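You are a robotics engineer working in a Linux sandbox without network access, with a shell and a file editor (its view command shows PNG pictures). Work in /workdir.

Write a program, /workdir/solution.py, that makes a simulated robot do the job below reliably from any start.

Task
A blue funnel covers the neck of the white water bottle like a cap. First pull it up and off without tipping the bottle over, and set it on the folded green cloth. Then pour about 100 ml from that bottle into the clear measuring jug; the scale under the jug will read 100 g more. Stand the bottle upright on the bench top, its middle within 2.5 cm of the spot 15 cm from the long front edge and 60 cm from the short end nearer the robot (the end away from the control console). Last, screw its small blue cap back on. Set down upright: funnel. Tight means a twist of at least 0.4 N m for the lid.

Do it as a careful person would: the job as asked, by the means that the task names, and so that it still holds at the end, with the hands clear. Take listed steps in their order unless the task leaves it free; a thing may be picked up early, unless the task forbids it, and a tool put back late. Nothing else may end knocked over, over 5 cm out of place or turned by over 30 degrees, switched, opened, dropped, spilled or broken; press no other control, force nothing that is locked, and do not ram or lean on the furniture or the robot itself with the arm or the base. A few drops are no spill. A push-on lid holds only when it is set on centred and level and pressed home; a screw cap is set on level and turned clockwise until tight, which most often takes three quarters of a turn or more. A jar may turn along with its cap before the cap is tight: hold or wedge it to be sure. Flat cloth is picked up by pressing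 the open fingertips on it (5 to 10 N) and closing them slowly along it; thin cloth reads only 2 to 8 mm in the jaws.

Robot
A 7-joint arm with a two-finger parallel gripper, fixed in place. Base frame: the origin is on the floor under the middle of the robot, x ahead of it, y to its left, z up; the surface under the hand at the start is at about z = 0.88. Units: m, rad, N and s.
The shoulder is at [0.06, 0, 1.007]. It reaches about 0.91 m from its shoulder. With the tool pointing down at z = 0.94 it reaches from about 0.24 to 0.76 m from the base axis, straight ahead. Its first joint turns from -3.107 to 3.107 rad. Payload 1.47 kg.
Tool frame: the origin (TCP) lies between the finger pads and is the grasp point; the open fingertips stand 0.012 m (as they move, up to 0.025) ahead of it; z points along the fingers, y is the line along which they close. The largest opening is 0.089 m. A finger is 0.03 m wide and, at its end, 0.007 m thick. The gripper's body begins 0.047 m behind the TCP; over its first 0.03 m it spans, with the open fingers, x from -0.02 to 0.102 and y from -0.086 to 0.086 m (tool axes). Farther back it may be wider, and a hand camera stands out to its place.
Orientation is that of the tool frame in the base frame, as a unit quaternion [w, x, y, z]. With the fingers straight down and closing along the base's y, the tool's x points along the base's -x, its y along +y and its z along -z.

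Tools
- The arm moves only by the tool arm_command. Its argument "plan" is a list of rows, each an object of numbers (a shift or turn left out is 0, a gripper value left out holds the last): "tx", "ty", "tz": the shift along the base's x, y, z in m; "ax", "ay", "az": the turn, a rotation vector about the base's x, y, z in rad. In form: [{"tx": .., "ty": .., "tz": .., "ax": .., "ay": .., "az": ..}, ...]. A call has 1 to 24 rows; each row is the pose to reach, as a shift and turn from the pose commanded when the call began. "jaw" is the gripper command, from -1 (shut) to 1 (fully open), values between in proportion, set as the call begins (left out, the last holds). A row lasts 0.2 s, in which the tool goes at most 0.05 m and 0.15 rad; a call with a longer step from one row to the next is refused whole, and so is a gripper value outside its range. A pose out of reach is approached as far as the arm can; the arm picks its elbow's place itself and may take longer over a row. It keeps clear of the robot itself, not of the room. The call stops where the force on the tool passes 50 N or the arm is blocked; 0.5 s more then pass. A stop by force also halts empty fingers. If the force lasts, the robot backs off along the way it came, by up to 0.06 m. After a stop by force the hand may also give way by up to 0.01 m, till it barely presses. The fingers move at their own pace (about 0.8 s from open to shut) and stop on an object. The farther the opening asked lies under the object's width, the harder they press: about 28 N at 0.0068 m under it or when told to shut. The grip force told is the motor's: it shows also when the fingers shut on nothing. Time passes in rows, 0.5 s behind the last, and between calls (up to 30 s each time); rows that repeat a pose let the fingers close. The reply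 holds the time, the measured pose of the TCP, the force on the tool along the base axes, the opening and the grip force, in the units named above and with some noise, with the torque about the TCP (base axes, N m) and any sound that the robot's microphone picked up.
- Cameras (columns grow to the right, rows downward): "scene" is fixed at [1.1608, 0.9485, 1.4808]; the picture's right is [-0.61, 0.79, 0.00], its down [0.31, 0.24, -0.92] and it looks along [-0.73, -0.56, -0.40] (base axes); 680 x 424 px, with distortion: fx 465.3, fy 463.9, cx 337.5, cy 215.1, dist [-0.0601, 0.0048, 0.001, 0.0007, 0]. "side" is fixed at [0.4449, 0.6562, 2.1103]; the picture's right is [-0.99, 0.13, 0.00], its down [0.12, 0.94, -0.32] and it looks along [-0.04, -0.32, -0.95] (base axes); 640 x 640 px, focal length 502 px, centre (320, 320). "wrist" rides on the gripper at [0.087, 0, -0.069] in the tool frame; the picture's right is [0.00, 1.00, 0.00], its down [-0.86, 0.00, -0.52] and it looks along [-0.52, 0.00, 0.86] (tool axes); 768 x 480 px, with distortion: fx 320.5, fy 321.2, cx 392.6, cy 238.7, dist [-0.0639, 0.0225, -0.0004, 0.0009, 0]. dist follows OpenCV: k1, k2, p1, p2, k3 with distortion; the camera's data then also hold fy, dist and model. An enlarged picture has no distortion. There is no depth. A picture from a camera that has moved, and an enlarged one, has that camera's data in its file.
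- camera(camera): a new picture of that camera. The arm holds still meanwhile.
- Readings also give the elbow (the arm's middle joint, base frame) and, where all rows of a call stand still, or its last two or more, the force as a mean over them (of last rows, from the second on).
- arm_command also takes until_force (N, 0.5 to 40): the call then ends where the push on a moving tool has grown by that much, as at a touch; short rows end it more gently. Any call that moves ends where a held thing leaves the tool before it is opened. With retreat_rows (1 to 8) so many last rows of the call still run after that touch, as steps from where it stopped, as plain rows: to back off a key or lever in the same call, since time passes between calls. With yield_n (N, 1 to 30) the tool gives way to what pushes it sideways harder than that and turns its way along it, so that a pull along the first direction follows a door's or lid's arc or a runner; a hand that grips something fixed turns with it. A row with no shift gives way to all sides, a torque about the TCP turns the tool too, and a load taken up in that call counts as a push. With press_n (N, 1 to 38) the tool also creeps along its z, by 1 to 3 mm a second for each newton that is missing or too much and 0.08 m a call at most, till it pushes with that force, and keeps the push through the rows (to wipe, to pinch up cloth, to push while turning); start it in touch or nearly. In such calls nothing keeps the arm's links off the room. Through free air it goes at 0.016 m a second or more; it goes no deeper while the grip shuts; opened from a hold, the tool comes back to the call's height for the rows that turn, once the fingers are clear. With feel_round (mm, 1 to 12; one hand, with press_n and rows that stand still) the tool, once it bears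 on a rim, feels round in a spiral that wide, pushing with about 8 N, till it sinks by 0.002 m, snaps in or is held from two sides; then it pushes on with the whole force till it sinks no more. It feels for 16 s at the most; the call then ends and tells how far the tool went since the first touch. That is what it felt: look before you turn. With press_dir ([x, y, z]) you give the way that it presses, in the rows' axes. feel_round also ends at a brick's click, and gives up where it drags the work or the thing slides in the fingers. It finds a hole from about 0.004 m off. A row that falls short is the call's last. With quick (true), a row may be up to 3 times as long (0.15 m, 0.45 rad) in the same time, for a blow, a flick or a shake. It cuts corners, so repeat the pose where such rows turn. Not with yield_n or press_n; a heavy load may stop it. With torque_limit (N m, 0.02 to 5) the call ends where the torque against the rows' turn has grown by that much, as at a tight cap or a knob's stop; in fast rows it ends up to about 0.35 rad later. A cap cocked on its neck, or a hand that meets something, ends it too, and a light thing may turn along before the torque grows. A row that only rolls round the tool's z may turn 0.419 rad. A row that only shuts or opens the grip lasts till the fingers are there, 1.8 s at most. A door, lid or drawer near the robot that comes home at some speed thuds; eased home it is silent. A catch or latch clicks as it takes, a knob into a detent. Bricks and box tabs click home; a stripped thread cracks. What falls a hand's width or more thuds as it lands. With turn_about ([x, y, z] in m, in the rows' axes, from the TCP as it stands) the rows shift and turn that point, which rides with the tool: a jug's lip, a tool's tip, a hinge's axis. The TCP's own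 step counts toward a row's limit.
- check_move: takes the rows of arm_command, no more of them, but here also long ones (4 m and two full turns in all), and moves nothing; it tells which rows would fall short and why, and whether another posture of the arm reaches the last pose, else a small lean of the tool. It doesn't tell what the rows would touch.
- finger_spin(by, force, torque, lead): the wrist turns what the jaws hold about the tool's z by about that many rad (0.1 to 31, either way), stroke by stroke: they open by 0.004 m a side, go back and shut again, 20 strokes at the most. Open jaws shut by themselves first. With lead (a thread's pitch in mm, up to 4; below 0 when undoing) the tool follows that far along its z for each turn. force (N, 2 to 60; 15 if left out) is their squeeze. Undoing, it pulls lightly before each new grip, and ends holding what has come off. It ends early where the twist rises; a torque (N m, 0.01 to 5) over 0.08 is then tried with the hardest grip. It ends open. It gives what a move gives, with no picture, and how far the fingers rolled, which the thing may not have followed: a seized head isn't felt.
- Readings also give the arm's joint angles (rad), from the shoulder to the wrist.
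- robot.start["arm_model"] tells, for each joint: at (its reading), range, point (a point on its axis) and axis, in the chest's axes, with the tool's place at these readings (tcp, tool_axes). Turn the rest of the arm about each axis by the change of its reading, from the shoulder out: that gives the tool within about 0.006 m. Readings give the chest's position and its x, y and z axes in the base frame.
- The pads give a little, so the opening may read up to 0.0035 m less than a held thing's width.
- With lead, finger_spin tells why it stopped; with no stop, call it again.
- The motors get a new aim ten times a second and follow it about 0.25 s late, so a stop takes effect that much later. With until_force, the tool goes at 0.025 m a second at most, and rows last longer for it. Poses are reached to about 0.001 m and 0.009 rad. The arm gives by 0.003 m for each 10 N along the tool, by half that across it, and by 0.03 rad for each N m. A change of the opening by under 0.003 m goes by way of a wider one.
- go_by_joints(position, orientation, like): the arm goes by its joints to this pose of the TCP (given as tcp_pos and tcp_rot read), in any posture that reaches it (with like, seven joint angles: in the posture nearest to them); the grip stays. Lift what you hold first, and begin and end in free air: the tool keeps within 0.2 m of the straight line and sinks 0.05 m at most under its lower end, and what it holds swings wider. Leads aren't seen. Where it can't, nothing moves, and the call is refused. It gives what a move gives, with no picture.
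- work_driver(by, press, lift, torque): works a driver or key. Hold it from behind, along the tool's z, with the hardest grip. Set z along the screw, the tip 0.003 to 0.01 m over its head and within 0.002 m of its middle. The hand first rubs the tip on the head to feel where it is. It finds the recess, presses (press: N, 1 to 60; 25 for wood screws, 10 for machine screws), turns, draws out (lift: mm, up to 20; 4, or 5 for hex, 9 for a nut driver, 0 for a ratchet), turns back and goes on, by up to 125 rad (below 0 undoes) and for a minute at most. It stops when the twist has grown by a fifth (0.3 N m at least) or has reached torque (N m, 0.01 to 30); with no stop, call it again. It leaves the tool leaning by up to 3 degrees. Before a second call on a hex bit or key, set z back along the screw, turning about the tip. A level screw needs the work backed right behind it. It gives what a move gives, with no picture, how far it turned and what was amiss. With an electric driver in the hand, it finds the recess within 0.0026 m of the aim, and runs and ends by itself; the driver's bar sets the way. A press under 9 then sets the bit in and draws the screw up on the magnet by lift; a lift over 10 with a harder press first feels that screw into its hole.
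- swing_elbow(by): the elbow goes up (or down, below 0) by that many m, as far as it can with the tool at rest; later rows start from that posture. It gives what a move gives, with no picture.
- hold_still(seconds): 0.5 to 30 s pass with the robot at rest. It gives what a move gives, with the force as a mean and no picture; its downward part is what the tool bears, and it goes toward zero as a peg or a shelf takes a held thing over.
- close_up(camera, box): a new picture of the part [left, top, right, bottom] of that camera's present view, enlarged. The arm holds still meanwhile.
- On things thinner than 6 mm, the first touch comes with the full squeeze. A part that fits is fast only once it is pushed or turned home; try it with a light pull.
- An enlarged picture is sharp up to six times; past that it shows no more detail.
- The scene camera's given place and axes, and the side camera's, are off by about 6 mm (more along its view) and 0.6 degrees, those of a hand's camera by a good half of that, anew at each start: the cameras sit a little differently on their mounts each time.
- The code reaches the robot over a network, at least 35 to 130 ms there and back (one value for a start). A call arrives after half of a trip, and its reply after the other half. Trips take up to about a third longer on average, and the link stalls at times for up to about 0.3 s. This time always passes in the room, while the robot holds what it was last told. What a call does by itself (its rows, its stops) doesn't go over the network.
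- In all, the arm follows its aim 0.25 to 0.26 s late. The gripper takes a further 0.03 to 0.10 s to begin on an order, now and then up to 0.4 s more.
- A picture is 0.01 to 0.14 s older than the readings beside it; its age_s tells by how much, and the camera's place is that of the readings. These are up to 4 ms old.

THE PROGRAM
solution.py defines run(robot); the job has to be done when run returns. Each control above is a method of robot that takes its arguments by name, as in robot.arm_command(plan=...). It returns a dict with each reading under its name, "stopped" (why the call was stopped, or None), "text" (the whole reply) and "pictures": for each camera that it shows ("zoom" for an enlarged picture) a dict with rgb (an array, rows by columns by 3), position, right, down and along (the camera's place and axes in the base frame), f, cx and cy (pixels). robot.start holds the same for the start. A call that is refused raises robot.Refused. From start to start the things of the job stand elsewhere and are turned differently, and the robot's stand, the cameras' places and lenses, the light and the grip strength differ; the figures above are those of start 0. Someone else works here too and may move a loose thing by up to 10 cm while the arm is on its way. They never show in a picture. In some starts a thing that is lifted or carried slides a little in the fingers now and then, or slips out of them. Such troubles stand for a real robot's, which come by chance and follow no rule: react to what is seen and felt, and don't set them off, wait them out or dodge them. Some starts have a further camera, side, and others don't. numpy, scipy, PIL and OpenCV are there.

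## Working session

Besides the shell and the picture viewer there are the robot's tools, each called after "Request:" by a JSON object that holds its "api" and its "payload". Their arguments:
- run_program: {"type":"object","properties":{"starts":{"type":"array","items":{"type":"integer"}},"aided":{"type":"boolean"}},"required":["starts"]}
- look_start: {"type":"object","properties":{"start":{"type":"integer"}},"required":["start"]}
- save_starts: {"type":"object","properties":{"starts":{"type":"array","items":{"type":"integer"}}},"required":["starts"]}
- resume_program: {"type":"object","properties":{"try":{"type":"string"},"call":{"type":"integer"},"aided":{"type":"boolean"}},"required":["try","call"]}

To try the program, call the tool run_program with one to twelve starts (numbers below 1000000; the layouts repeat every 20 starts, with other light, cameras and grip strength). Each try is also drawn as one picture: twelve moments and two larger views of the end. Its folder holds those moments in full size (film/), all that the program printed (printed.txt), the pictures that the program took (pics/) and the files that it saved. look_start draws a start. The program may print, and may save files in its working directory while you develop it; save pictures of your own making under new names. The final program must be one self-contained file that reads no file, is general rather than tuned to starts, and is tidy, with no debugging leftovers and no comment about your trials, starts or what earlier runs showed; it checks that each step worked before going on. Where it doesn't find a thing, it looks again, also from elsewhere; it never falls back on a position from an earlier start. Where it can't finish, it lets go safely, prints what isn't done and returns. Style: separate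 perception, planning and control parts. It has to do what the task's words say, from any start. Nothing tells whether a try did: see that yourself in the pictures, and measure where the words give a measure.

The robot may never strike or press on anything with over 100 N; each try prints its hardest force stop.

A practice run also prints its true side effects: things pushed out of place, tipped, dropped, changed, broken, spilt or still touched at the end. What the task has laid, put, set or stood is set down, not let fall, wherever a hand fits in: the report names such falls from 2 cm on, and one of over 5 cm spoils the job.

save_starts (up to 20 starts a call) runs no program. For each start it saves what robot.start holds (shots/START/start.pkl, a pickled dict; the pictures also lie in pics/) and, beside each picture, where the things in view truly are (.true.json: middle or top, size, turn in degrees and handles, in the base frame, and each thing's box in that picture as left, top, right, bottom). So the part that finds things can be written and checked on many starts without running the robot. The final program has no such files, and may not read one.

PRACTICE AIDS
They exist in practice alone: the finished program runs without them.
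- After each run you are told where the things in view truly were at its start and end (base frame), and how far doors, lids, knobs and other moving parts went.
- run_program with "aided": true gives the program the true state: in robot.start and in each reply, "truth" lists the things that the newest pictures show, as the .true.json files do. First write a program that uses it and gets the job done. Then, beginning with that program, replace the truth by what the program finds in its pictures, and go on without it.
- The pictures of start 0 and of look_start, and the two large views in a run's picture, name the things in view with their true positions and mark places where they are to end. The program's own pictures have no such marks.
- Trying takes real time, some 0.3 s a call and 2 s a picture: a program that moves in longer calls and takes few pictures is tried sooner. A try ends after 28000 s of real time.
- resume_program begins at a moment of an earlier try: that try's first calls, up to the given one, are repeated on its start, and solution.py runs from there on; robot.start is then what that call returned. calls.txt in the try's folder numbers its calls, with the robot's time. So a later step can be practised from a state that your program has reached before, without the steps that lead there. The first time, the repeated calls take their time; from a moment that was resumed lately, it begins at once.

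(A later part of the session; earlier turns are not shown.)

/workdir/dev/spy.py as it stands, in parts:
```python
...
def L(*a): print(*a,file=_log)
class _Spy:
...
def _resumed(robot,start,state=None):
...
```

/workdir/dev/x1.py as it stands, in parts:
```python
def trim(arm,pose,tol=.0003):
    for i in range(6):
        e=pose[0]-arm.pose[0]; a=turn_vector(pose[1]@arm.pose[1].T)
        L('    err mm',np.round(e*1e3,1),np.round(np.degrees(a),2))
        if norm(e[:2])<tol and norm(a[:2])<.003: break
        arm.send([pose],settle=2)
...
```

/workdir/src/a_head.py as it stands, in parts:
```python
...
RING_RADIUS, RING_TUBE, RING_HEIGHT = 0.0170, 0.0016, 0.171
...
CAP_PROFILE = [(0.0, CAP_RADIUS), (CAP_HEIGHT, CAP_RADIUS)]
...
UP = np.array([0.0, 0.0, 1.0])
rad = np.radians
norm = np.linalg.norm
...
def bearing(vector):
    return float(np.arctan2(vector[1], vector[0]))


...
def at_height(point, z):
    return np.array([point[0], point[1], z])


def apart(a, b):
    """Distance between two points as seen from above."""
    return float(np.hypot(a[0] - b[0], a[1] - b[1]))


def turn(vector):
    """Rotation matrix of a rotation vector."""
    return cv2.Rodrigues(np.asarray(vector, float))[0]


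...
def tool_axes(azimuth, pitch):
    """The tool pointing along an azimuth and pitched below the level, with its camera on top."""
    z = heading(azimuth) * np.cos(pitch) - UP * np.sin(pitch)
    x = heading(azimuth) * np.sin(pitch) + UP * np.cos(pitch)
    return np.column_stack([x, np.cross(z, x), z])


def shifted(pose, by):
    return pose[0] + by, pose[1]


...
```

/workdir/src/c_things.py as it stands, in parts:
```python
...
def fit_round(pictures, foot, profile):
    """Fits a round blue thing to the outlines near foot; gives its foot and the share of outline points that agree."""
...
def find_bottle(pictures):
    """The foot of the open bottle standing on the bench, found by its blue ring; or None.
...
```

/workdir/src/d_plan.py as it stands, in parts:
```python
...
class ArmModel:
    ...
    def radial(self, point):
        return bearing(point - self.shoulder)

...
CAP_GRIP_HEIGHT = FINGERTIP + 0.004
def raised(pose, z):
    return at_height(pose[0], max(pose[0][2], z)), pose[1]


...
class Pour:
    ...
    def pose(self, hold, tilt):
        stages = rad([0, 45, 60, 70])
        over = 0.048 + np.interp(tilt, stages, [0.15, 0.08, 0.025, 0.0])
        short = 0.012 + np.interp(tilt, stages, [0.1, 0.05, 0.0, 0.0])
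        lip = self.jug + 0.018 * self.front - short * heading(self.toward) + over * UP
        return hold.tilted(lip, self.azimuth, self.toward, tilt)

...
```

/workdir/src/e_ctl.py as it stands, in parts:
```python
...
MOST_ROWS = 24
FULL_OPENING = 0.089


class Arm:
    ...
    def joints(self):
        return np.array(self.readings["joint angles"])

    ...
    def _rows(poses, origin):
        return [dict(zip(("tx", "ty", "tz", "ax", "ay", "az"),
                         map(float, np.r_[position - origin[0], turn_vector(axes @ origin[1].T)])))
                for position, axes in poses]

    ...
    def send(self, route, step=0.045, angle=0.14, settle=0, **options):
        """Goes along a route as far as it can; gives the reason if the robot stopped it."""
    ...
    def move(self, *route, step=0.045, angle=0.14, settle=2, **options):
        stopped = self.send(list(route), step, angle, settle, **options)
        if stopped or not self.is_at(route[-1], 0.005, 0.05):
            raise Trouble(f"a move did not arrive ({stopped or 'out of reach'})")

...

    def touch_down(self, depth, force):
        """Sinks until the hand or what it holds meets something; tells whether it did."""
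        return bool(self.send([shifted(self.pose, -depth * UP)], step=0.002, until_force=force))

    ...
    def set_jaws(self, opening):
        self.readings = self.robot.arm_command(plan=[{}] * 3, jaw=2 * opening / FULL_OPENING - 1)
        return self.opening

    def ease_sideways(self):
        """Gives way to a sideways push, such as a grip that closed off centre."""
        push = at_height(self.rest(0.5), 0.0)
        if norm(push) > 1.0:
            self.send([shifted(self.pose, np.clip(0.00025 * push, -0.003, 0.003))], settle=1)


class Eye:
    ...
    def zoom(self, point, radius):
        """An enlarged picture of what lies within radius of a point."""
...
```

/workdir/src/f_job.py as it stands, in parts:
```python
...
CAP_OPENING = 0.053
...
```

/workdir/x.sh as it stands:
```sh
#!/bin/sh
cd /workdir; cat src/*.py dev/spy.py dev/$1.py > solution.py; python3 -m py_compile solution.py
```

```bash
cd /workdir; grep -E 'err|PROBE|cap|aim|find_|TRUTH rinse' runs/017_start3/log.txt | cut -c1-150
```

```text
     TRUTH rinse water bottle [0.417, 0.262, 0.974] yaw 15.0 tilt 0
    err mm [-0.7 -0.6 -0.9] [ 0.01 -0.11  0.  ]
    err mm [ 0.2 -0.1  0.3] [ 0.01 -0.11  0.  ]
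   > find_bottle [0.4156 0.2633 0.88  ]
cap [0.4146 0.2645 1.0927] 1.0 in hand [-0.0002  0.0009 -0.0265]
aim [0.4158 0.2624 0.9065]
    err mm [ 0.8  1.3 -0.2] [ 0.01 -0.11  0.  ]
    err mm [ 0.5 -0.3 -0.2] [ 0.01 -0.11  0.  ]
    err mm [-0.2 -0.5 -0.2] [-0.25  0.33  0.  ]
    err mm [-0.8  0.3  0.7] [ 0.01 -0.11  0.  ]
    err mm [ 0.5 -0.3  0.8] [ 0.01 -0.11  0.  ]
    err mm [-0.7  0.3 -0.7] [ 0.01 -0.11  0.  ]
PROBE 3 0 at [4.2 0.2] z 1.0942 [ 0.07 -0.3  -0.14] [-0.01, -0.03, -0.03]
    err mm [ 0.1 -0.7  0.2] [-0.13  0.22  0.  ]
    err mm [-0.3 -0.5 -0.1] [0.57 0.03 0.  ]
    err mm [-0.2 -0.4 -0.1] [ 0.13 -0.22  0.  ]
    err mm [-0.4  0.6  0.2] [-0.13  0.22  0.  ]
    err mm [ 0.  -0.3  0. ] [-0.13  0.22  0.  ]
    err mm [0.9 0.1 0. ] [ 0.13 -0.22  0.  ]
PROBE 2 0 at [ 1.2 -1.7] z 1.0944 [-0.07  0.01  0.16] [-0.01, 0.0, -0.03]
    err mm [ 0.2 -0.5  0.8] [-0.13  0.22  0.  ]
    err mm [ 0.2 -0.5 -0.4] [-0.13  0.22  0.  ]
    err mm [-0.2  0.1 -0.1] [ 0.13 -0.22  0.  ]
    err mm [ 1.1 -0.2 -0.2] [ 0.13 -0.22  0.  ]
    err mm [-0.2  0.5 -1.2] [-0.13  0.22  0.  ]
    err mm [-0.2  0.4  0.4] [-0.13  0.22  0.  ]
PROBE 1 0 at [0.6 0.8] z 1.0945 [ 0.28 -0.15  0.13] [0.0, -0.02, -0.03]
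    err mm [-0.7 -0.3 -0.3] [ 0.13 -0.34  0.  ]
    err mm [ 0.4  0.2 -0.2] [-0.13  0.22  0.  ]
    err mm [ 0.3  0.2 -0.2] [-0.13  0.22  0.  ]
    err mm [0.3 0.1 0.8] [ 0.13 -0.22  0.  ]
    err mm [ 0.9 -0.7 -0.5] [-0.13  0.22  0.  ]
    err mm [ 0.4 -0.2 -0.4] [ 0.13 -0.34  0.  ]
PROBE 0 0 at [-1.3 -0.2] z 1.0944 [-0.05 -0.22  0.25] [0.02, 0.01, -0.01]
    err mm [-0.2  0.2  0.5] [-0.13  0.22  0.  ]
    err mm [0.5 0.5 0.5] [ 0.13 -0.34  0.  ]
    err mm [0.5 0.5 0.5] [ 0.13 -0.34  0.  ]
    err mm [-1.1 -0.1 -0.9] [-0.13  0.22  0.  ]
    err mm [-0.1  0.3  0. ] [-0.13  0.22  0.  ]
    err mm [ 0.1 -0.7  0.2] [ 0.13 -0.22  0.  ]
PROBE -1 0 at [-0.2 -0.5] z 1.0848 [-0.33 -0.27  0.28] [-0.06, -0.02, -0.04]
     TRUTH rinse water bottle [0.417, 0.264, 0.974] yaw 15.0 tilt 0
    err mm [0.1 0.7 0.6] [ 0.13 -0.22  0.  ]
    err mm [-0.2 -0.6  0.5] [-0.13  0.22  0.  ]
    err mm [ 0.4 -0.   0.7] [ 0.13 -0.22  0.  ]
    err mm [ 0.3  0.7 -0.4] [-0.13  0.22  0.  ]
    err mm [-0.6  0.3 -0.3] [ 0.01 -0.23  0.  ]
    err mm [-0.  -0.9 -0.2] [-0.13  0.22 -0.11]
PROBE -2 0 at [-3.   0.2] z 1.0944 [-0.33 -0.17 -0.2 ] [0.01, -0.01, 0.01]
    err mm [ 0.5 -0.  -0.4] [-0.13  0.22 -0.11]
    err mm [0.4 0.1 0.6] [ 0.13 -0.34  0.  ]
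    err mm [ 0.8 -0.1 -0.3] [-0.13  0.22 -0.11]
    err mm [-0.7  0.5  0.8] [-0.13  0.22 -0.11]
    err mm [0.6 0.2 0.9] [ 0.13 -0.34  0.34]
    err mm [-0.8  0.4 -0.4] [ 0.13 -0.22  0.  ]
PROBE -3 0 at [-2.9  0.9] z 1.0945 [-0.01  0.12  0.22] [0.02, 0.01, -0.01]
    err mm [ 0.1  0.4 -0.4] [-0.35  0.09 -0.11]
    err mm [-0.2  0.2  0.7] [ 0.13 -0.34  0.  ]
    err mm [-1.1 -0.1 -0.2] [0.09 0.35 0.  ]
    err mm [ 0.9  0.  -0.3] [-0.2  -0.47  0.  ]
    err mm [-0.5  0.2 -0.1] [-0.02  0.34 -0.11]
    err mm [ 0.2  0.7 -0.1] [ 0.24 -0.22  0.  ]
PROBE 0 2 at [-1.2  3.1] z 1.0944 [0.06 0.16 0.15] [-0.04, -0.01, 0.02]
    err mm [-0.3 -0.7  0.2] [-0.2  -0.47  0.  ]
    err mm [0.5 0.5 0. ] [-0.01  0.23  0.  ]
    err mm [-0.3 -1.2 -0.3] [-0.01  0.23  0.  ]
    err mm [-0.6 -0.1 -0.2] [ 0.24 -0.22  0.  ]
    err mm [ 1.3  1.  -0.4] [ 0.24 -0.22  0.  ]
    err mm [-0.7 -0.8  0. ] [-0.58  0.08  0.  ]
PROBE 0 1 at [0.5 0.9] z 1.0853 [0.02 0.58 0.25] [-0.01, -0.02, -0.02]
    err mm [ 0.7 -0.6  0. ] [ 0.24 -0.22 -0.11]
    err mm [-0.1 -0.8  0.2] [0.11 0.12 0.23]
    err mm [ 0.8 -0.3  0.3] [0.11 0.12 0.23]
    err mm [-0.2  1.   0.2] [-0.45 -0.14 -0.23]
    err mm [-0.6 -0.3 -0.8] [ 0.11  0.12 -0.23]
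    err mm [ 0.3 -0.1  0.1] [0.11 0.12 0.23]
PROBE 0 -1 at [-0.8 -2.6] z 1.0944 [-0.12  0.03  0.51] [0.01, 0.01, 0.02]
    err mm [-0.6 -0.4  0.2] [-0.09 -0.35 -0.11]
    err mm [ 0.5 -0.  -0.9] [0.2  0.47 0.34]
    err mm [-0.2 -0.  -0.6] [-0.09 -0.35 -0.11]
    err mm [0.1 0.2 1.1] [ 0.2   0.47 -0.11]
    err mm [ 0.4 -0.7 -0.1] [-0.09 -0.35 -0.11]
    err mm [-0.1  0.1 -0.7] [-0.36  0.21  0.34]
PROBE 0 -2 at [-0.5 -1.9] z 1.0944 [-0.12 -0.11  0.36] [0.0, 0.01, 0.02]
```

```bash
cd /workdir; for r in 012 013; do echo "--- $r"; sed -n '/^def run/,$p' runs/${r}_start0/solution.py | cut -c1-220; done; cut -c1-200 runs/013_start0/printed.txt | tail -40
```

```text
--- 012
def run(robot):
    a=Arm(robot,False)
    def T(tag=''):
        t={t['name']:t for t in robot.close_up(camera='scene',box=[225,200,295,290])['truth']}
        r=a.last; b=t['rinse water bottle']; l=t['lid']
        print(tag,(r['stopped'] or '')[:22],r['tcp_pos'],r.get('mean force',r['ft_force']),r['torque'],r['gripper_width'],b['centre'][:2],b['yaw'],'rel',(l['yaw']-b['yaw']+180)%360-180,'j7',a.q[6],r['clock'])
        return l
    def cmd(rows,**k): a.take(robot.arm_command(plan=rows,**k))
    def load(f):
        for i in range(5):
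            a.still(1); e=a.last['mean force'][2]-f
            if abs(e)<.7: break
            cmd([dict(tz=e*.00036)]*3)
    cmd([dict(tz=.004)]*2); a.jaw(0.2); a.go(a.p+Z*.03); cmd([dict(az=(a.q[6]+.0)*i/12) for i in range(1,13)]); l=T('up'); print(l); L=l['centre']
    R=tool(np.arctan2(a.R[1,0],a.R[0,0]),np.pi/2)
    a.jaw(-.6)
    a.go([L[0],L[1],1.102],R,hold=2)
    cmd([{}]*20,press_n=38)
    for rows,q in (([.4,.8,1.2,1.4],False),([.7,1.4,1.4],True),([1.2,1.8,1.8],True)):
        load(44)
        cmd([dict(az=.1*i) for i in range(1,11)]); T('back')
        load(47); T('load')
        cmd([dict(az=-x) for x in rows],quick=q); T(' turn')
        a.still(1); T('rest')
--- 013
def run(robot):
    a=Arm(robot,False)
    def T(tag=''):
        t={t['name']:t for t in robot.close_up(camera='scene',box=[225,200,295,290])['truth']}
        r=a.last; b=t['rinse water bottle']; l=t['lid']
        print(tag,(r['stopped'] or '')[:26],r['tcp_pos'],r.get('mean force',r['ft_force']),r['torque'],r['gripper_width'],b['centre'][:2],b['yaw'],'rel',(l['yaw']-b['yaw']+180)%360-180,'tool %.0f'%np.degrees(np.arctan2(a
        return l
    def cmd(rows,**k): a.take(robot.arm_command(plan=rows,**k))
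    def load(f):
        for i in range(9):
            F=np.array(a.last.get('mean force',a.last['ft_force'])); M=np.array(a.last['torque']); e=F[2]-f
            if i<7 and i and 0: print('     ',F,M)
            if abs(e)<.7 and np.hypot(*F[:2])<1 and np.hypot(*M[:2])<.12: break
            cmd([dict(tz=max(e*.00033,-.006),tx=F[0]*.0003,ty=F[1]*.0003,ax=M[0]*.03,ay=M[1]*.03)]*4)
        print('  its',i)
    cmd([dict(tz=.004)]*2); a.jaw(0.2); a.go(a.p+Z*.03); cmd([dict(az=(a.q[6]+1.)*i/12) for i in range(1,13)]); l=T('up'); L=l['centre']
    R=tool(np.arctan2(a.R[1,0],a.R[0,0]),np.pi/2)
    a.jaw(-.47)
    a.go([L[0],L[1],1.102],R,hold=2)
    cmd([{}]*10,press_n=15)
    for lim in (.38,.41,.44,.47,.5):
        load(47); T('load')
        cmd([dict(az=-.04*i) for i in range(1,11)],torque_limit=lim); T(' turn %.2f'%lim)
        a.still(4)
up  [0.5313, 0.2402, 1.1043] [0.2, -0.4, -0.8] [0.0, -0.01, 0.0] 0.0533 [0.533, 0.24] 108.0 rel 24.0 tool 84
  its 8
load  [0.5306, 0.2414, 1.0954] [-0.44, 0.2, 46.42] [-0.04, -0.08, -0.03] 0.027 [0.534, 0.24] 108.0 rel 24.0 tool 84
 turn 0.38 stopped in row 4: the torq [0.5318, 0.2414, 1.0972] [-0.7, -0.6, 4.8] [-0.03, 0.02, 0.02] 0.0228 [0.533, 0.24] 108.0 rel 18.0 tool 78
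  its 8
load  [0.5285, 0.2423, 1.095] [-1.62, 1.15, 46.09] [-0.05, -0.06, -0.01] 0.0272 [0.534, 0.24] 108.0 rel 18.0 tool 78
 turn 0.41 stopped in row 3: the torq [0.5299, 0.2428, 1.0969] [0.7, 0.1, 4.7] [-0.03, 0.09, 0.0] 0.0315 [0.53, 0.241] 108.0 rel 15.0 tool 76
  its 8
load  [0.5247, 0.2444, 1.0931] [-1.3, -0.87, 44.83] [-0.21, -0.29, 0.01] 0.0274 [0.534, 0.24] 108.0 rel 15.0 tool 76
 turn 0.44 stopped in row 3: the torq [0.5258, 0.245, 1.0948] [-2.0, -1.3, 4.1] [0.0, 0.0, 0.02] 0.0243 [0.535, 0.24] 105.0 rel 16.0 tool 73
  its 8
load  [0.5232, 0.2464, 1.0914] [-2.8, -0.63, 44.04] [-0.25, -0.61, -0.05] 0.026 [0.535, 0.24] 105.0 rel 16.0 tool 73
 turn 0.47  [0.5254, 0.2446, 1.0915] [4.0, -0.7, 46.3] [-0.77, -0.56, 0.37] 0.026 [0.535, 0.235] 83.0 rel 16.0 tool 50
  its 8
load  [0.5235, 0.2473, 1.0868] [-1.13, 0.0, 45.33] [-0.63, -0.73, 0.11] 0.0275 [0.535, 0.235] 82.0 rel 16.0 tool 49
 turn 0.50 stopped in row 10: the for [0.5277, 0.2441, 1.0884] [-0.2, -0.7, 5.6] [-0.05, -0.03, -0.01] 0.0248 [0.534, 0.229] 63.0 rel 16.0 tool 31
```

```bash
cd /workdir; cat > dev/x2.py <<'E'
def run(robot):
    t0=_t.time()
    r=_Spy(robot); job=_resumed(r,3); arm=job.arm
    p,R=arm.pose; az=bearing(R[:,0]); R=tool_axes(az,np.pi/2)
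    foot=np.array([.415,.2635,.88])
    for dx,dy,pr,fr in [(2,0,4,3),(0,-2,8,3),(-1.5,1.5,4,4),(1,2.5,4,4),(0,0,4,2)]:
        hi=(at_height(foot,1.1195),R); arm.move(raised(arm.pose,1.1),hi)
        pic=job.eye.zoom(foot+(RING_HEIGHT+.01)*UP,.045)
        foot=find_bottle([pic]); c,ag=fit_round([pic],arm.pose[0]-CAP_GRIP_HEIGHT*UP,CAP_PROFILE); L('cap',c,ag,'in hand',c-arm.pose[0])
        aim=foot-(c-arm.pose[0])
        g=(at_height(aim,1.098)+R[:,0]*dx*.001+R[:,1]*dy*.001,R); arm.move(g)
        arm.touch_down(.02,3.0)
        L('PROBE',dx,dy,'at',np.round((arm.pose[0]-aim)@R*1e3,1)[:2],'z',arm.pose[0][2])
        arm.readings=r.arm_command(plan=[{}]*3,press_n=pr,feel_round=fr); L(arm.readings['text'][:420])
        L('AFTER',np.round((arm.pose[0]-aim)@R*1e3,1)[:2],'z',arm.pose[0][2])
        arm.readings=r.arm_command(plan=[dict(tz=.005*i) for i in range(1,6)])
    L('real',_t.time()-t0)
E
./x.sh x2
```

```text
(no output)
```

Request:
{"api": "resume_program", "payload": {"try": "016_start3", "call": 182, "aided": true}}

```text
start 3: the program ran to its end; ended at 373 s after 32 calls; force stops 0; side effects: rinse bottle/cap is still touched; picture: runs/018_start3/film.png
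truly, at the start (base frame, m): funnel middle [0.529, 0.175, 1.069], turned -15.0 degrees; folded cleaning cloth middle [0.184, 0.665, 0.89], turned 161.0 degrees; rinse water bottle middle [0.52, 0.178, 0.974], turned -15.0 degrees; measuring jug middle [0.674, 0.017, 0.97], turned -45.0 degrees; bench top top [0.212, 0.566, 0.88], turned -45.0 degrees; lid middle [0.29, 0.318, 0.888], turned -45.0 degrees
truly, at the end (base frame, m): funnel middle [0.193, 0.666, 0.963], turned 41.0 degrees; folded cleaning cloth middle [0.184, 0.665, 0.89], turned 161.0 degrees; rinse water bottle middle [0.415, 0.262, 0.974], turned 18.0 degrees; measuring jug middle [0.674, 0.017, 0.97], turned -45.0 degrees; bench top top [0.212, 0.566, 0.88], turned -45.0 degrees; lid middle [0.418, 0.262, 1.091], turned -3.0 degrees; valve body middle [0.576, 0.421, 0.895], turned -28.0 degrees; valve body middle [0.534, 0.463, 0.894], turned -45.0 degrees; sample tray middle [0.587, 0.474, 0.902], turned -45.0 degrees; scrap tray middle [0.679, 0.34, 0.902], turned -45.0 degrees; connector housing middle [0.457, 0.531, 0.891], turned -42.0 degrees; valve body middle [0.636, 0.481, 0.895], turned 6.0 degrees; connector housing middle [0.416, 0.572, 0.891], turned -54.0 degrees; valve body middle [0.594, 0.523, 0.895], turned -11.0 degrees; connector housing middle [0.492, 0.566, 0.891], turned -60.0 degrees; sponge middle [0.742, 0.205, 0.896]
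```

```bash
cd /workdir; grep -E 'PROBE|AFTER|cap|feel|felt|stopped|TRUTH rinse|real' runs/018_start3/log.txt | grep -v until_force | cut -c1-420
```

```text
     TRUTH rinse water bottle [0.417, 0.262, 0.974] yaw 15.0 tilt 0
cap [0.4149 0.2653 1.0934] 1.0 in hand [-0.0004  0.001  -0.0265]
PROBE 2 0 at [ 3.  -0.4] z 1.0944
 7 arm_c 3 {'press_n': 4, 'feel_round': 3} 287.0  [0.4135, 0.26, 1.0944] F [0.16, -0.48, 3.91] Tz 0.02 w 0.0336 q [ 1.  -0.1 -0.3  1.8 -0.   1.5 -2.6] {'the tool went since the first touch': [0.0004, -0.0019, 0.0001]}
AFTER [ 2.6 -2.3] z 1.0944
cap [0.4155 0.2654 1.0936] 1.0 in hand [-0.0003  0.0013 -0.0265]
PROBE 0 -2 at [-0.5 -2. ] z 1.0945
 13 arm_c 3 {'press_n': 8, 'feel_round': 3} 309.7  [0.4151, 0.2583, 1.0941] F [-0.62, -0.16, 7.86] Tz -0.02 w 0.0336 q [ 1.  -0.1 -0.3  1.8 -0.   1.4 -2.6] {'the tool went since the first touch': [-0.0015, -0.0024, 0.0001]}
AFTER [ 1. -4.] z 1.0941
cap [0.4149 0.2642 1.0916] 1.0 in hand [-0.0005  0.001  -0.0265]
PROBE -1.5 1.5 at [-1.4  1.6] z 1.0941
 19 arm_c 3 {'press_n': 4, 'feel_round': 4} 332.6  [0.4175, 0.2631, 1.0941] F [-0.19, -0.28, 3.99] Tz 0.0 w 0.0336 q [ 0.9 -0.1 -0.3  1.8 -0.   1.5 -2.6] {'the tool went since the first touch': [0.0, 0.0005, 0.0]}
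AFTER [-1.6  2.1] z 1.0941
cap [0.4151 0.2626 1.0936] 1.0 in hand [-0.0007  0.0008 -0.0265]
PROBE 1 2.5 at [-0.6  2.7] z 1.0944
 25 arm_c 3 {'press_n': 4, 'feel_round': 4} 355.5  [0.417, 0.2645, 1.0944] F [-0.05, -0.11, 3.87] Tz 0.01 w 0.0336 q [ 0.9 -0.1 -0.3  1.8 -0.   1.5 -2.6] {'the tool went since the first touch': [0.0001, 0.0004, 0.0001]}
AFTER [-0.8  3.1] z 1.0944
cap [0.415  0.2623 1.0933] 1.0 in hand [-0.0001  0.001  -0.0265]
PROBE 0 0 at [-0.9 -0.3] z 1.0943
 31 arm_c 3 {'press_n': 4, 'feel_round': 2} 371.9 stopped in row 3: it sank and bears again, or is [0.4162, 0.2624, 1.085] F [-0.29, -0.06, 3.42] Tz -0.03 w 0.0336 q [ 0.9 -0.1 -0.2  1.8 -0.   1.4 -2.6] {'the tool went since the first touch': [-0.0013, 0.0017, -0.0093], 'stopped in row 3': 'it sank and bears again, or is held from two sides; the commanded pose is now the measured one'}
AFTER [-0.1  1.4] z 1.085
     TRUTH rinse water bottle [0.415, 0.262, 0.974] yaw 18.0 tilt 0
real 220.13877749443054
```

```bash
cd /workdir; grep -l 'finger_spin' runs/*/calls.txt; grep -h -i -A1 'spin' runs/0{05,06,07,08,09,10,11}_start0/printed.txt | cut -c1-330 | head -20; cut -c1-200 runs/012_start0/printed.txt | tail -14; cut -c1-170 runs/011_start0/printed.txt | tail -24
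```

```text
  File "solution.py", line 25, in run
    cmd([dict(az=-x) for x in rows],quick=q); T(' turn')
    ~~~^^^^^^^^^^^^^^^^^^^^^^^^^^^^^^^^^^^^^
  File "solution.py", line 10, in cmd
    def cmd(rows,**k): a.take(robot.arm_command(plan=rows,**k))
                              ~~~~~~~~~~~~~~~~~^^^^^^^^^^^^^^^
    return self._answer()
           ~~~~~~~~~~~~^^
Refused: row 1 steps farther than a row can; nothing moved
up  [0.5309, 0.24, 1.1044] [0.2, -0.3, -0.8] [-0.01, -0.01, 0.0] 0.0533 [0.533, 0.24] 108.0 0 rel 24.0 j7 -0.475
over  [0.5332, 0.2403, 1.1023] [-0.14, 0.18, -0.03] [0.0, 0.01, 0.02] 0.0182 [0.533, 0.24] 108.0 0 rel 24.0 j7 -0.475
press  [0.5331, 0.2408, 1.0963] [-3.87, -1.73, 30.26] [-0.23, 0.33, 0.04] 0.0191 [0.534, 0.24] 108.0 0 rel 24.0 j7 -0.473
f38  [0.5336, 0.2409, 1.0963] [-4.71, -1.78, 38.14] [-0.17, 0.41, 0.05] 0.0191 [0.534, 0.24] 108.0 0 rel 24.0 j7 -0.475
 turn  [0.535, 0.2417, 1.0962] [0.6, -1.0, 36.6] [-0.22, 0.24, 0.28] 0.0191 [0.535, 0.241] 92.0 0 rel 18.0 j7 -0.087
 turn  [0.5352, 0.2417, 1.0962] [-0.8, -2.5, 37.4] [-0.26, 0.26, 0.33] 0.0191 [0.535, 0.241] 88.0 0 rel 18.0 j7 -0.009
f43  [0.5349, 0.2415, 1.0962] [-0.08, -1.31, 40.01] [-0.28, 0.36, 0.0] 0.0191 [0.535, 0.241] 88.0 0 rel 18.0 j7 0.003
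 turn  [0.5346, 0.2413, 1.0961] [-3.4, -2.7, 40.8] [-0.09, 0.47, 0.32] 0.0191 [0.534, 0.242] 70.0 0 rel 16.0 j7 0.386
 turn  [0.5346, 0.2416, 1.096] [-3.0, -0.4, 41.9] [-0.05, 0.4, 0.34] 0.0196 [0.534, 0.243] 66.0 0 rel 16.0 j7 0.461
f47  [0.5348, 0.2414, 1.0959] [-3.92, -1.94, 45.34] [-0.04, 0.46, 0.04] 0.0194 [0.534, 0.243] 65.0 0 rel 17.0 j7 0.469
 turn  [0.5351, 0.2438, 1.0958] [-1.5, 1.2, 43.1] [0.15, 0.34, 0.39] 0.0203 [0.535, 0.247] 45.0 0 rel 16.0 j7 0.855
 turn  [0.5352, 0.243, 1.0956] [-0.1, 0.8, 41.7] [0.19, 0.26, 0.38] 0.0203 [0.536, 0.246] 41.0 0 rel 16.0 j7 0.934
f47  [0.5352, 0.2429, 1.0956] [-0.29, 0.96, 45.39] [0.17, 0.27, 0.02] 0.0202 [0.536, 0.246] 40.0 0 rel 17.0 j7 0.946
 turn  [0.5353, 0.2442, 1.0955] [-1.5, 2.3, 44.9] [0.22, 0.1, 0.39] 0.0203 [0.538, 0.248] 21.0 0 rel 16.0 j7 1.337
 turn  [0.536, 0.2438, 1.0954] [0.2, 1.5, 44.7] [0.15, -0.05, 0.36] 0.0203 [0.539, 0.248] 17.0 0 rel 16.0 j7 1.41
```

```bash
cd /workdir; python3 - <<'E'
s=open('src/e_ctl.py').read()
s=s.replace('''    def touch_down(self''','''    def trim(self, pose):
        """Goes to a pose, and again until the tool stands as near to it as the joints allow."""
        for _ in range(4):
            self.move(pose, step=0.02)
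            if apart(self.pose[0], pose[0]) < 0.0005:
                break

    def touch_down(self''')
s=s.replace('''            self.send([shifted(self.pose, np.clip(0.00025 * push, -0.003, 0.003))], settle=1)
''','''            self.send([shifted(self.pose, np.clip(ARM_GIVE * push, -0.003, 0.003))], settle=1)

    def twist(self, angle, pace, **options):
        """Turns the downward tool clockwise by pace a row; tells whether the torque limit ended the turn."""
        rows = [{"az": -float(a)} for a in np.linspace(0, angle, int(np.ceil(angle / pace)) + 1)[1:]]
        self.readings = self.robot.arm_command(plan=rows, **options)
        return "torque" in (self.readings["stopped"] or "")

    def bear_down(self, force):
        """Presses on what lies under the tool, yielding to sideways pushes; tells whether the force was reached."""
        for _ in range(12):
            push = np.array(self.readings.get("mean force", self.readings["ft_force"]))
            if abs(push[2] - force) < 1.0 and norm(push[:2]) < 2.0:
                return True
            step = np.maximum(ARM_GIVE * (push - force * UP), -0.006)
            self.readings = self.robot.arm_command(plan=self._rows([shifted(self.pose, step)] * 4, self.pose))
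        return False

    def unload(self):
        """Takes the weight off what the tool presses on."""
        self.send([shifted(self.pose, ARM_GIVE * max(self.readings["ft_force"][2] - 1.0, 0.0) * UP)], settle=1)
''')
s=s.replace("FULL_OPENING = 0.089\n","FULL_OPENING = 0.089\nARM_GIVE = 0.0003\n")
open('src/e_ctl.py','w').write(s)
E
cat > dev/x3.py <<'E'
def run(robot):
    t0=_t.time()
    r=_Spy(robot); job=_resumed(r,3); arm=job.arm
    def T(tag):
        t={t['name']:t for t in robot.close_up(camera='scene',box=[100,100,500,400])['truth']}
        b=t['rinse water bottle']; l=t['lid']; q=arm.readings
        L('T',tag,(q['stopped'] or '')[:26],q['tcp_pos'],q.get('mean force',q['ft_force']),q['torque'],q['gripper_width'],b['centre'][:2],b['yaw'],l['centre'],'rel',(l['yaw']-b['yaw']+180)%360-180,'q7',arm.joints[6])
    p,R=arm.pose; az=bearing(R[:,0]); R=tool_axes(az,np.pi/2)
    foot=np.array([.415,.2635,.88])
    hi=(at_height(foot,1.1195),R); arm.move(hi)
    L('free trip',arm.twist(.4,.04,torque_limit=.02)); arm.move(hi)
    pic=job.eye.zoom(foot+(RING_HEIGHT+.01)*UP,.045)
    foot=find_bottle([pic]); c,ag=fit_round([pic],arm.pose[0]-CAP_GRIP_HEIGHT*UP,CAP_PROFILE)
    aim=foot-(c-arm.pose[0])
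    for i in range(10):
        arm.trim((at_height(aim,1.0975),R)); arm.touch_down(.02,3.0)
        L('PROBE at',np.round((arm.pose[0]-aim)@R*1e3,1)[:2],'z',arm.pose[0][2])
        if arm.pose[0][2]<1.09: break
    T('on')
    arm.readings=r.finger_spin(by=7.,lead=4.,torque=.5,force=30); L(arm.readings['text'][:500]); T('spun')
    L('real',_t.time()-t0)
E
./x.sh x3
```

```text
(no output)
```

Request:
{"api": "resume_program", "payload": {"try": "016_start3", "call": 182, "aided": true}}

```text
start 3: the program ran to its end; ended at 295 s after 14 calls; force stops 0; side effects: none; picture: runs/019_start3/film.png
truly, at the start (base frame, m): funnel middle [0.529, 0.175, 1.069], turned -15.0 degrees; folded cleaning cloth middle [0.184, 0.665, 0.89], turned 161.0 degrees; rinse water bottle middle [0.52, 0.178, 0.974], turned -15.0 degrees; measuring jug middle [0.674, 0.017, 0.97], turned -45.0 degrees; bench top top [0.212, 0.566, 0.88], turned -45.0 degrees; lid middle [0.29, 0.318, 0.888], turned -45.0 degrees
truly, at the end (base frame, m): funnel middle [0.193, 0.666, 0.963], turned 41.0 degrees; folded cleaning cloth middle [0.184, 0.665, 0.89], turned 161.0 degrees; rinse water bottle middle [0.423, 0.262, 0.974], turned 179.0 degrees; measuring jug middle [0.674, 0.017, 0.97], turned -45.0 degrees; bench top top [0.212, 0.566, 0.88], turned -45.0 degrees; lid middle [0.423, 0.262, 1.064], turned -42.0 degrees; valve body middle [0.576, 0.421, 0.895], turned -28.0 degrees; valve body middle [0.534, 0.463, 0.894], turned -45.0 degrees; sample tray middle [0.587, 0.474, 0.902], turned -45.0 degrees; scrap tray middle [0.679, 0.34, 0.902], turned -45.0 degrees; connector housing middle [0.457, 0.531, 0.891], turned -42.0 degrees; valve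 body middle [0.636, 0.481, 0.895], turned 6.0 degrees; connector housing middle [0.416, 0.572, 0.891], turned -54.0 degrees; valve body middle [0.594, 0.523, 0.895], turned -11.0 degrees; connector housing middle [0.492, 0.566, 0.891], turned -60.0 degrees; sponge middle [0.742, 0.205, 0.896]
```

```bash
cd /workdir; grep -E -A12 'PROBE|free trip' runs/019_start3/log.txt | grep -v -E 'arm_c|TRUTH' | cut -c1-420; tail -3 runs/019_start3/calls.txt
```

```text
free trip False
 6 close_up
   > find_bottle [0.4154 0.2632 0.88  ]
PROBE at [ 0.6 -0.6] z 1.0851
T on stopped in row 8: the forc [0.4152, 0.2614, 1.0851] [-0.5, 0.6, -0.1] [0.01, 0.02, 0.01] 0.0336 [0.417, 0.262] 15.0 [0.417, 0.261, 1.067] rel -17.0 q7 -2.567
 12 finge 0 {'by': 7.0, 'lead': 4.0, 'torque': 0.5, 'force': 30} 294.5  [0.4157, 0.2595, 1.083] F [-0.12, -0.29, 0.13] Tz -0.05 w 0.0505 q [ 0.6 -0.1 -0.   1.9  0.   1.4  1.2] {'fingers rolled': 6.999, 'strokes': 3}
clock: 294.5
tcp_pos: [0.4157, 0.2595, 1.083]
tcp_rot: [-0.009, 0.955, -0.297, 0.003]
ft_force: [-0.3, -1.0, -0.2]
mean force: [-0.12, -0.29, 0.13]
torque: [-0.02, -0.01, -0.05]
gripper_width: 0.0505
grip_force: 0.0
194 274.6 s close_up
195 294.5 s finger_spin
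196 294.6 s close_up
```

```bash
cd /workdir; cat > dev/x4.py <<'E'
def run(robot):
    t0=_t.time()
    r=_Spy(robot); job=_resumed(r,3); arm=job.arm
    def T(tag):
        t={t['name']:t for t in robot.close_up(camera='scene',box=[100,100,500,400])['truth']}
        b=t['rinse water bottle']; l=t['lid']; q=arm.readings
        L('T',tag,(q['stopped'] or '')[:26],q['tcp_pos'],q.get('mean force',q['ft_force']),q['torque'],q['gripper_width'],b['centre'][:2],b['yaw'],l['centre'][2],'rel',(l['yaw']-b['yaw']+180)%360-180,'q7',arm.joints[6])
    arm.readings=r.arm_command(plan=[{}]*5,press_n=20); T('press')
    L(arm.twist(5.2,.25,press_n=20,torque_limit=.14)); T('run')
    arm.unload(); T('unl'); arm.set_jaws(CAP_OPENING)
    p,R=arm.pose; az=job.model.radial(p)+rad(90); R=tool_axes(az,np.pi/2)
    arm.move(shifted(arm.pose,.022*UP)); arm.move((at_height(p,1.104),R)); arm.set_jaws(.019); arm.trim((at_height(p,1.101),R))
    arm.touch_down(.015,5); T('touch')
    for F,lim,pace in ((47,.40,.04),(47,.43,.04),(48,.45,.04),(48,.47,.04),(48,.49,.04),(48,.5,.3),(48,.54,.3),(48,.58,.4)):
        L(arm.bear_down(F)); T('load')
        L(arm.twist(.4 if pace<.1 else .8,pace,torque_limit=lim)); T('turn %.2f'%lim)
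    arm.unload(); arm.move(shifted(arm.pose,.03*UP)); T('end')
    L('real',_t.time()-t0)
E
./x.sh x4
```

```text
(no output)
```

Request:
{"api": "resume_program", "payload": {"try": "019_start3", "call": 193, "aided": true}}

```text
start 3: the program crashed; ended at 292 s after 11 calls; force stops 0; side effects: none; picture: runs/020_start3/film.png
truly, at the start (base frame, m): funnel middle [0.529, 0.175, 1.069], turned -15.0 degrees; folded cleaning cloth middle [0.184, 0.665, 0.89], turned 161.0 degrees; rinse water bottle middle [0.52, 0.178, 0.974], turned -15.0 degrees; measuring jug middle [0.674, 0.017, 0.97], turned -45.0 degrees; bench top top [0.212, 0.566, 0.88], turned -45.0 degrees; lid middle [0.29, 0.318, 0.888], turned -45.0 degrees
truly, at the end (base frame, m): funnel middle [0.193, 0.666, 0.963], turned 41.0 degrees; folded cleaning cloth middle [0.184, 0.665, 0.89], turned 161.0 degrees; rinse water bottle middle [0.417, 0.265, 0.974], turned -7.0 degrees; measuring jug middle [0.674, 0.017, 0.97], turned -45.0 degrees; bench top top [0.212, 0.566, 0.88], turned -45.0 degrees; lid middle [0.417, 0.265, 1.064], turned 88.0 degrees; valve body middle [0.576, 0.421, 0.895], turned -28.0 degrees; valve body middle [0.534, 0.463, 0.894], turned -45.0 degrees; sample tray middle [0.587, 0.474, 0.902], turned -45.0 degrees; scrap tray middle [0.679, 0.34, 0.902], turned -45.0 degrees; connector housing middle [0.457, 0.531, 0.891], turned -42.0 degrees; valve body middle [0.636, 0.481, 0.895], turned 6.0 degrees; connector housing middle [0.416, 0.572, 0.891], turned -54.0 degrees; valve body middle [0.594, 0.523, 0.895], turned -11.0 degrees; connector housing middle [0.492, 0.566, 0.891], turned -60.0 degrees; sponge middle [0.742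, 0.205, 0.896]
Traceback (most recent call last):
  File "solution.py", line 1619, in run
    arm.move(shifted(arm.pose,.022*UP)); arm.move((at_height(p,1.104),R)); arm.set_jaws(.019); arm.trim((at_height(p,1.101),R))
                                         ~~~~~~~~^^^^^^^^^^^^^^^^^^^^^^^^
  File "solution.py", line 1030, in move
    raise Trouble(f"a move did not arrive ({stopped or 'out of reach'})")
<run_path>.Trouble: a move did not arrive (out of reach)
```

```bash
cd /workdir; grep -E '^(T |True|False|real)' runs/020_start3/log.txt | cut -c1-200; cat runs/020_start3/printed.txt | tail -5
```

```text
T press  [0.4161, 0.2624, 1.0848] [-2.56, -2.59, 15.39] [-0.5, 0.06, -0.04] 0.0337 [0.417, 0.262] 15.0 1.067 rel -17.0 q7 -2.562
True
T run stopped in row 20: the tor [0.4173, 0.2632, 1.0814] [0.1, -0.6, -0.2] [-0.03, 0.09, -0.01] 0.0337 [0.417, 0.265] -7.0 1.064 rel 95.0 q7 2.105
T unl  [0.4172, 0.2631, 1.0814] [0.33, -0.31, 0.5] [-0.05, 0.07, -0.01] 0.0337 [0.417, 0.265] -7.0 1.064 rel 95.0 q7 2.107
    arm.move(shifted(arm.pose,.022*UP)); arm.move((at_height(p,1.104),R)); arm.set_jaws(.019); arm.trim((at_height(p,1.101),R))
                                         ~~~~~~~~^^^^^^^^^^^^^^^^^^^^^^^^
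  File "solution.py", line 1030, in move
    raise Trouble(f"a move did not arrive ({stopped or 'out of reach'})")
<run_path>.Trouble: a move did not arrive (out of reach)
```

```bash
cd /workdir; python3 - <<'E'
s=open('src/e_ctl.py').read()
s=s.replace('''    def bear_down(self''','''    def wind_back(self, wrist):
        """Turns the free, downward tool till the last joint reads this angle."""
        self.twist(wrist - self.joints[6], 0.35)

    def bear_down(self''')
s=s.replace("int(np.ceil(angle / pace)) + 1)[1:]]","int(abs(angle) / pace) + 2)[1:]]")
open('src/e_ctl.py','w').write(s)
s=open('dev/x4.py').read()
a=s.index("    arm.readings=r.arm_command(plan=[{}]*5,press_n=20)"); b=s.index("    arm.touch_down(.015,5)")
s=s[:a]+"""    p=np.array([.4172,.2631,0]); arm.wind_back(-1.5); R=tool_axes(bearing(arm.pose[1][:,0]),np.pi/2); arm.set_jaws(.019); arm.trim((at_height(p,1.101),R))
"""+s[b:]
open('dev/x4.py','w').write(s)
E
./x.sh x4; tail -4 runs/020_start3/calls.txt
```

```text
201 284.3 s close_up
202 285.7 s arm_command
203 286.8 s arm_command
204 292.2 s arm_command
```

Request:
{"api": "resume_program", "payload": {"try": "020_start3", "call": 203, "aided": true}}

```text
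start 3: the program ran to its end; ended at 409 s after 97 calls; force stops 4, the hardest at 51 N; side effects: none; picture: runs/021_start3/film.png
truly, at the start (base frame, m): funnel middle [0.529, 0.175, 1.069], turned -15.0 degrees; folded cleaning cloth middle [0.184, 0.665, 0.89], turned 161.0 degrees; rinse water bottle middle [0.52, 0.178, 0.974], turned -15.0 degrees; measuring jug middle [0.674, 0.017, 0.97], turned -45.0 degrees; bench top top [0.212, 0.566, 0.88], turned -45.0 degrees; lid middle [0.29, 0.318, 0.888], turned -45.0 degrees
truly, at the end (base frame, m): funnel middle [0.193, 0.666, 0.963], turned 41.0 degrees; folded cleaning cloth middle [0.184, 0.665, 0.89], turned 161.0 degrees; rinse water bottle middle [0.42, 0.26, 0.974], turned -42.0 degrees; measuring jug middle [0.674, 0.017, 0.97], turned -45.0 degrees; bench top top [0.212, 0.566, 0.88], turned -45.0 degrees; lid middle [0.42, 0.26, 1.064], turned 46.0 degrees; valve body middle [0.576, 0.421, 0.895], turned -28.0 degrees; valve body middle [0.534, 0.463, 0.894], turned -45.0 degrees; scrap tray middle [0.679, 0.34, 0.902], turned -45.0 degrees; sample tray middle [0.587, 0.474, 0.902], turned -45.0 degrees; connector housing middle [0.457, 0.531, 0.891], turned -42.0 degrees; sponge middle [0.742, 0.205, 0.896]; kitchen scale middle [0.651, 0.014, 0.889], turned -45.0 degrees; valve body middle [0.636, 0.481, 0.895], turned 6.0 degrees; valve body middle [0.594, 0.523, 0.895], turned -11.0 degrees; connector housing middle [0.416, 0.572, 0.891], turned -54.0 degrees
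```

```bash
cd /workdir; grep -E '^(T |True|False|real)' runs/021_start3/log.txt | cut -c1-200; cat runs/021_start3/printed.txt | tail -5
```

```text
T touch stopped in row 6: the forc [0.4178, 0.2631, 1.0969] [-0.6, 0.5, 1.3] [0.02, -0.05, 0.01] 0.0182 [0.417, 0.265] -11.0 1.064 rel 95.0 q7 -1.487
False
T load  [0.4156, 0.2617, 1.0957] [-0.84, -0.14, 47.56] [-0.05, 0.06, 0.03] 0.0217 [0.417, 0.265] -11.0 1.064 rel 95.0 q7 -1.485
True
T turn 0.40 stopped in row 5: the torq [0.4172, 0.2622, 1.0977] [1.3, -0.1, 4.8] [-0.04, 0.04, -0.01] 0.0259 [0.415, 0.264] -12.0 1.064 rel 90.0 q7 -1.36
True
T load  [0.4112, 0.26, 1.0936] [-0.98, -1.69, 47.13] [-0.13, -0.25, 0.02] 0.0218 [0.418, 0.266] -12.0 1.064 rel 89.0 q7 -1.346
False
T turn 0.43  [0.4126, 0.2591, 1.0938] [4.2, 0.0, 46.7] [-0.42, -0.35, 0.29] 0.0226 [0.42, 0.262] -27.0 1.064 rel 87.0 q7 -0.946
True
T load  [0.4133, 0.2589, 1.0935] [0.13, 0.16, 48.13] [-0.39, -0.23, 0.1] 0.0227 [0.42, 0.262] -28.0 1.064 rel 88.0 q7 -0.944
False
T turn 0.45  [0.4151, 0.2563, 1.0935] [5.1, -2.3, 47.1] [-0.55, -0.1, 0.22] 0.0229 [0.419, 0.258] -39.0 1.064 rel 88.0 q7 -0.552
True
T load  [0.4181, 0.2561, 1.0927] [0.5, -0.82, 47.87] [-0.56, 0.05, 0.07] 0.0234 [0.42, 0.258] -39.0 1.064 rel 87.0 q7 -0.555
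False
T turn 0.47  [0.4217, 0.2535, 1.0917] [4.0, -6.2, 47.0] [-0.54, 0.19, 0.22] 0.0254 [0.419, 0.258] -43.0 1.064 rel 88.0 q7 -0.159
True
T load  [0.4233, 0.2522, 1.0909] [0.93, -1.67, 47.96] [-0.43, 0.32, 0.0] 0.0261 [0.419, 0.257] -43.0 1.064 rel 88.0 q7 -0.166
False
T turn 0.49 stopped in row 9: the forc [0.4259, 0.2505, 1.0943] [-0.6, -1.1, 8.5] [-0.11, 0.15, 0.05] 0.0188 [0.42, 0.257] -44.0 1.064 rel 88.0 q7 0.124
True
T load  [0.4252, 0.2493, 1.0917] [-1.59, -0.7, 47.46] [-0.33, 0.56, -0.03] 0.0253 [0.419, 0.257] -44.0 1.064 rel 88.0 q7 0.127
False
T turn 0.50 stopped in row 3: the forc [0.4284, 0.2448, 1.0951] [-0.4, -1.7, 7.4] [0.0, 0.12, 0.05] 0.0174 [0.42, 0.259] -45.0 1.064 rel 88.0 q7 0.873
True
T load  [0.4268, 0.2411, 1.091] [-0.18, -1.84, 47.36] [0.16, 0.56, 0.02] 0.0278 [0.419, 0.258] -44.0 1.064 rel 87.0 q7 0.867
False
T turn 0.54 stopped in row 3: the forc [0.4263, 0.2388, 1.0943] [-1.6, -0.8, 7.5] [0.01, 0.08, -0.01] 0.0192 [0.42, 0.26] -43.0 1.064 rel 88.0 q7 1.265
True
T load  [0.426, 0.2392, 1.0911] [0.33, -0.54, 47.43] [0.35, 0.4, 0.09] 0.0267 [0.42, 0.26] -43.0 1.064 rel 88.0 q7 1.264
False
T turn 0.58 stopped in row 3: the forc [0.4255, 0.2377, 1.0942] [-1.3, -2.0, 8.7] [0.05, 0.05, 0.04] 0.0189 [0.421, 0.26] -41.0 1.064 rel 87.0 q7 1.609
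T end  [0.425, 0.2391, 1.1231] [-0.12, -0.12, 0.1] [0.01, 0.04, 0.01] 0.0184 [0.42, 0.26] -42.0 1.064 rel 88.0 q7 1.614
real 238.62070870399475
```

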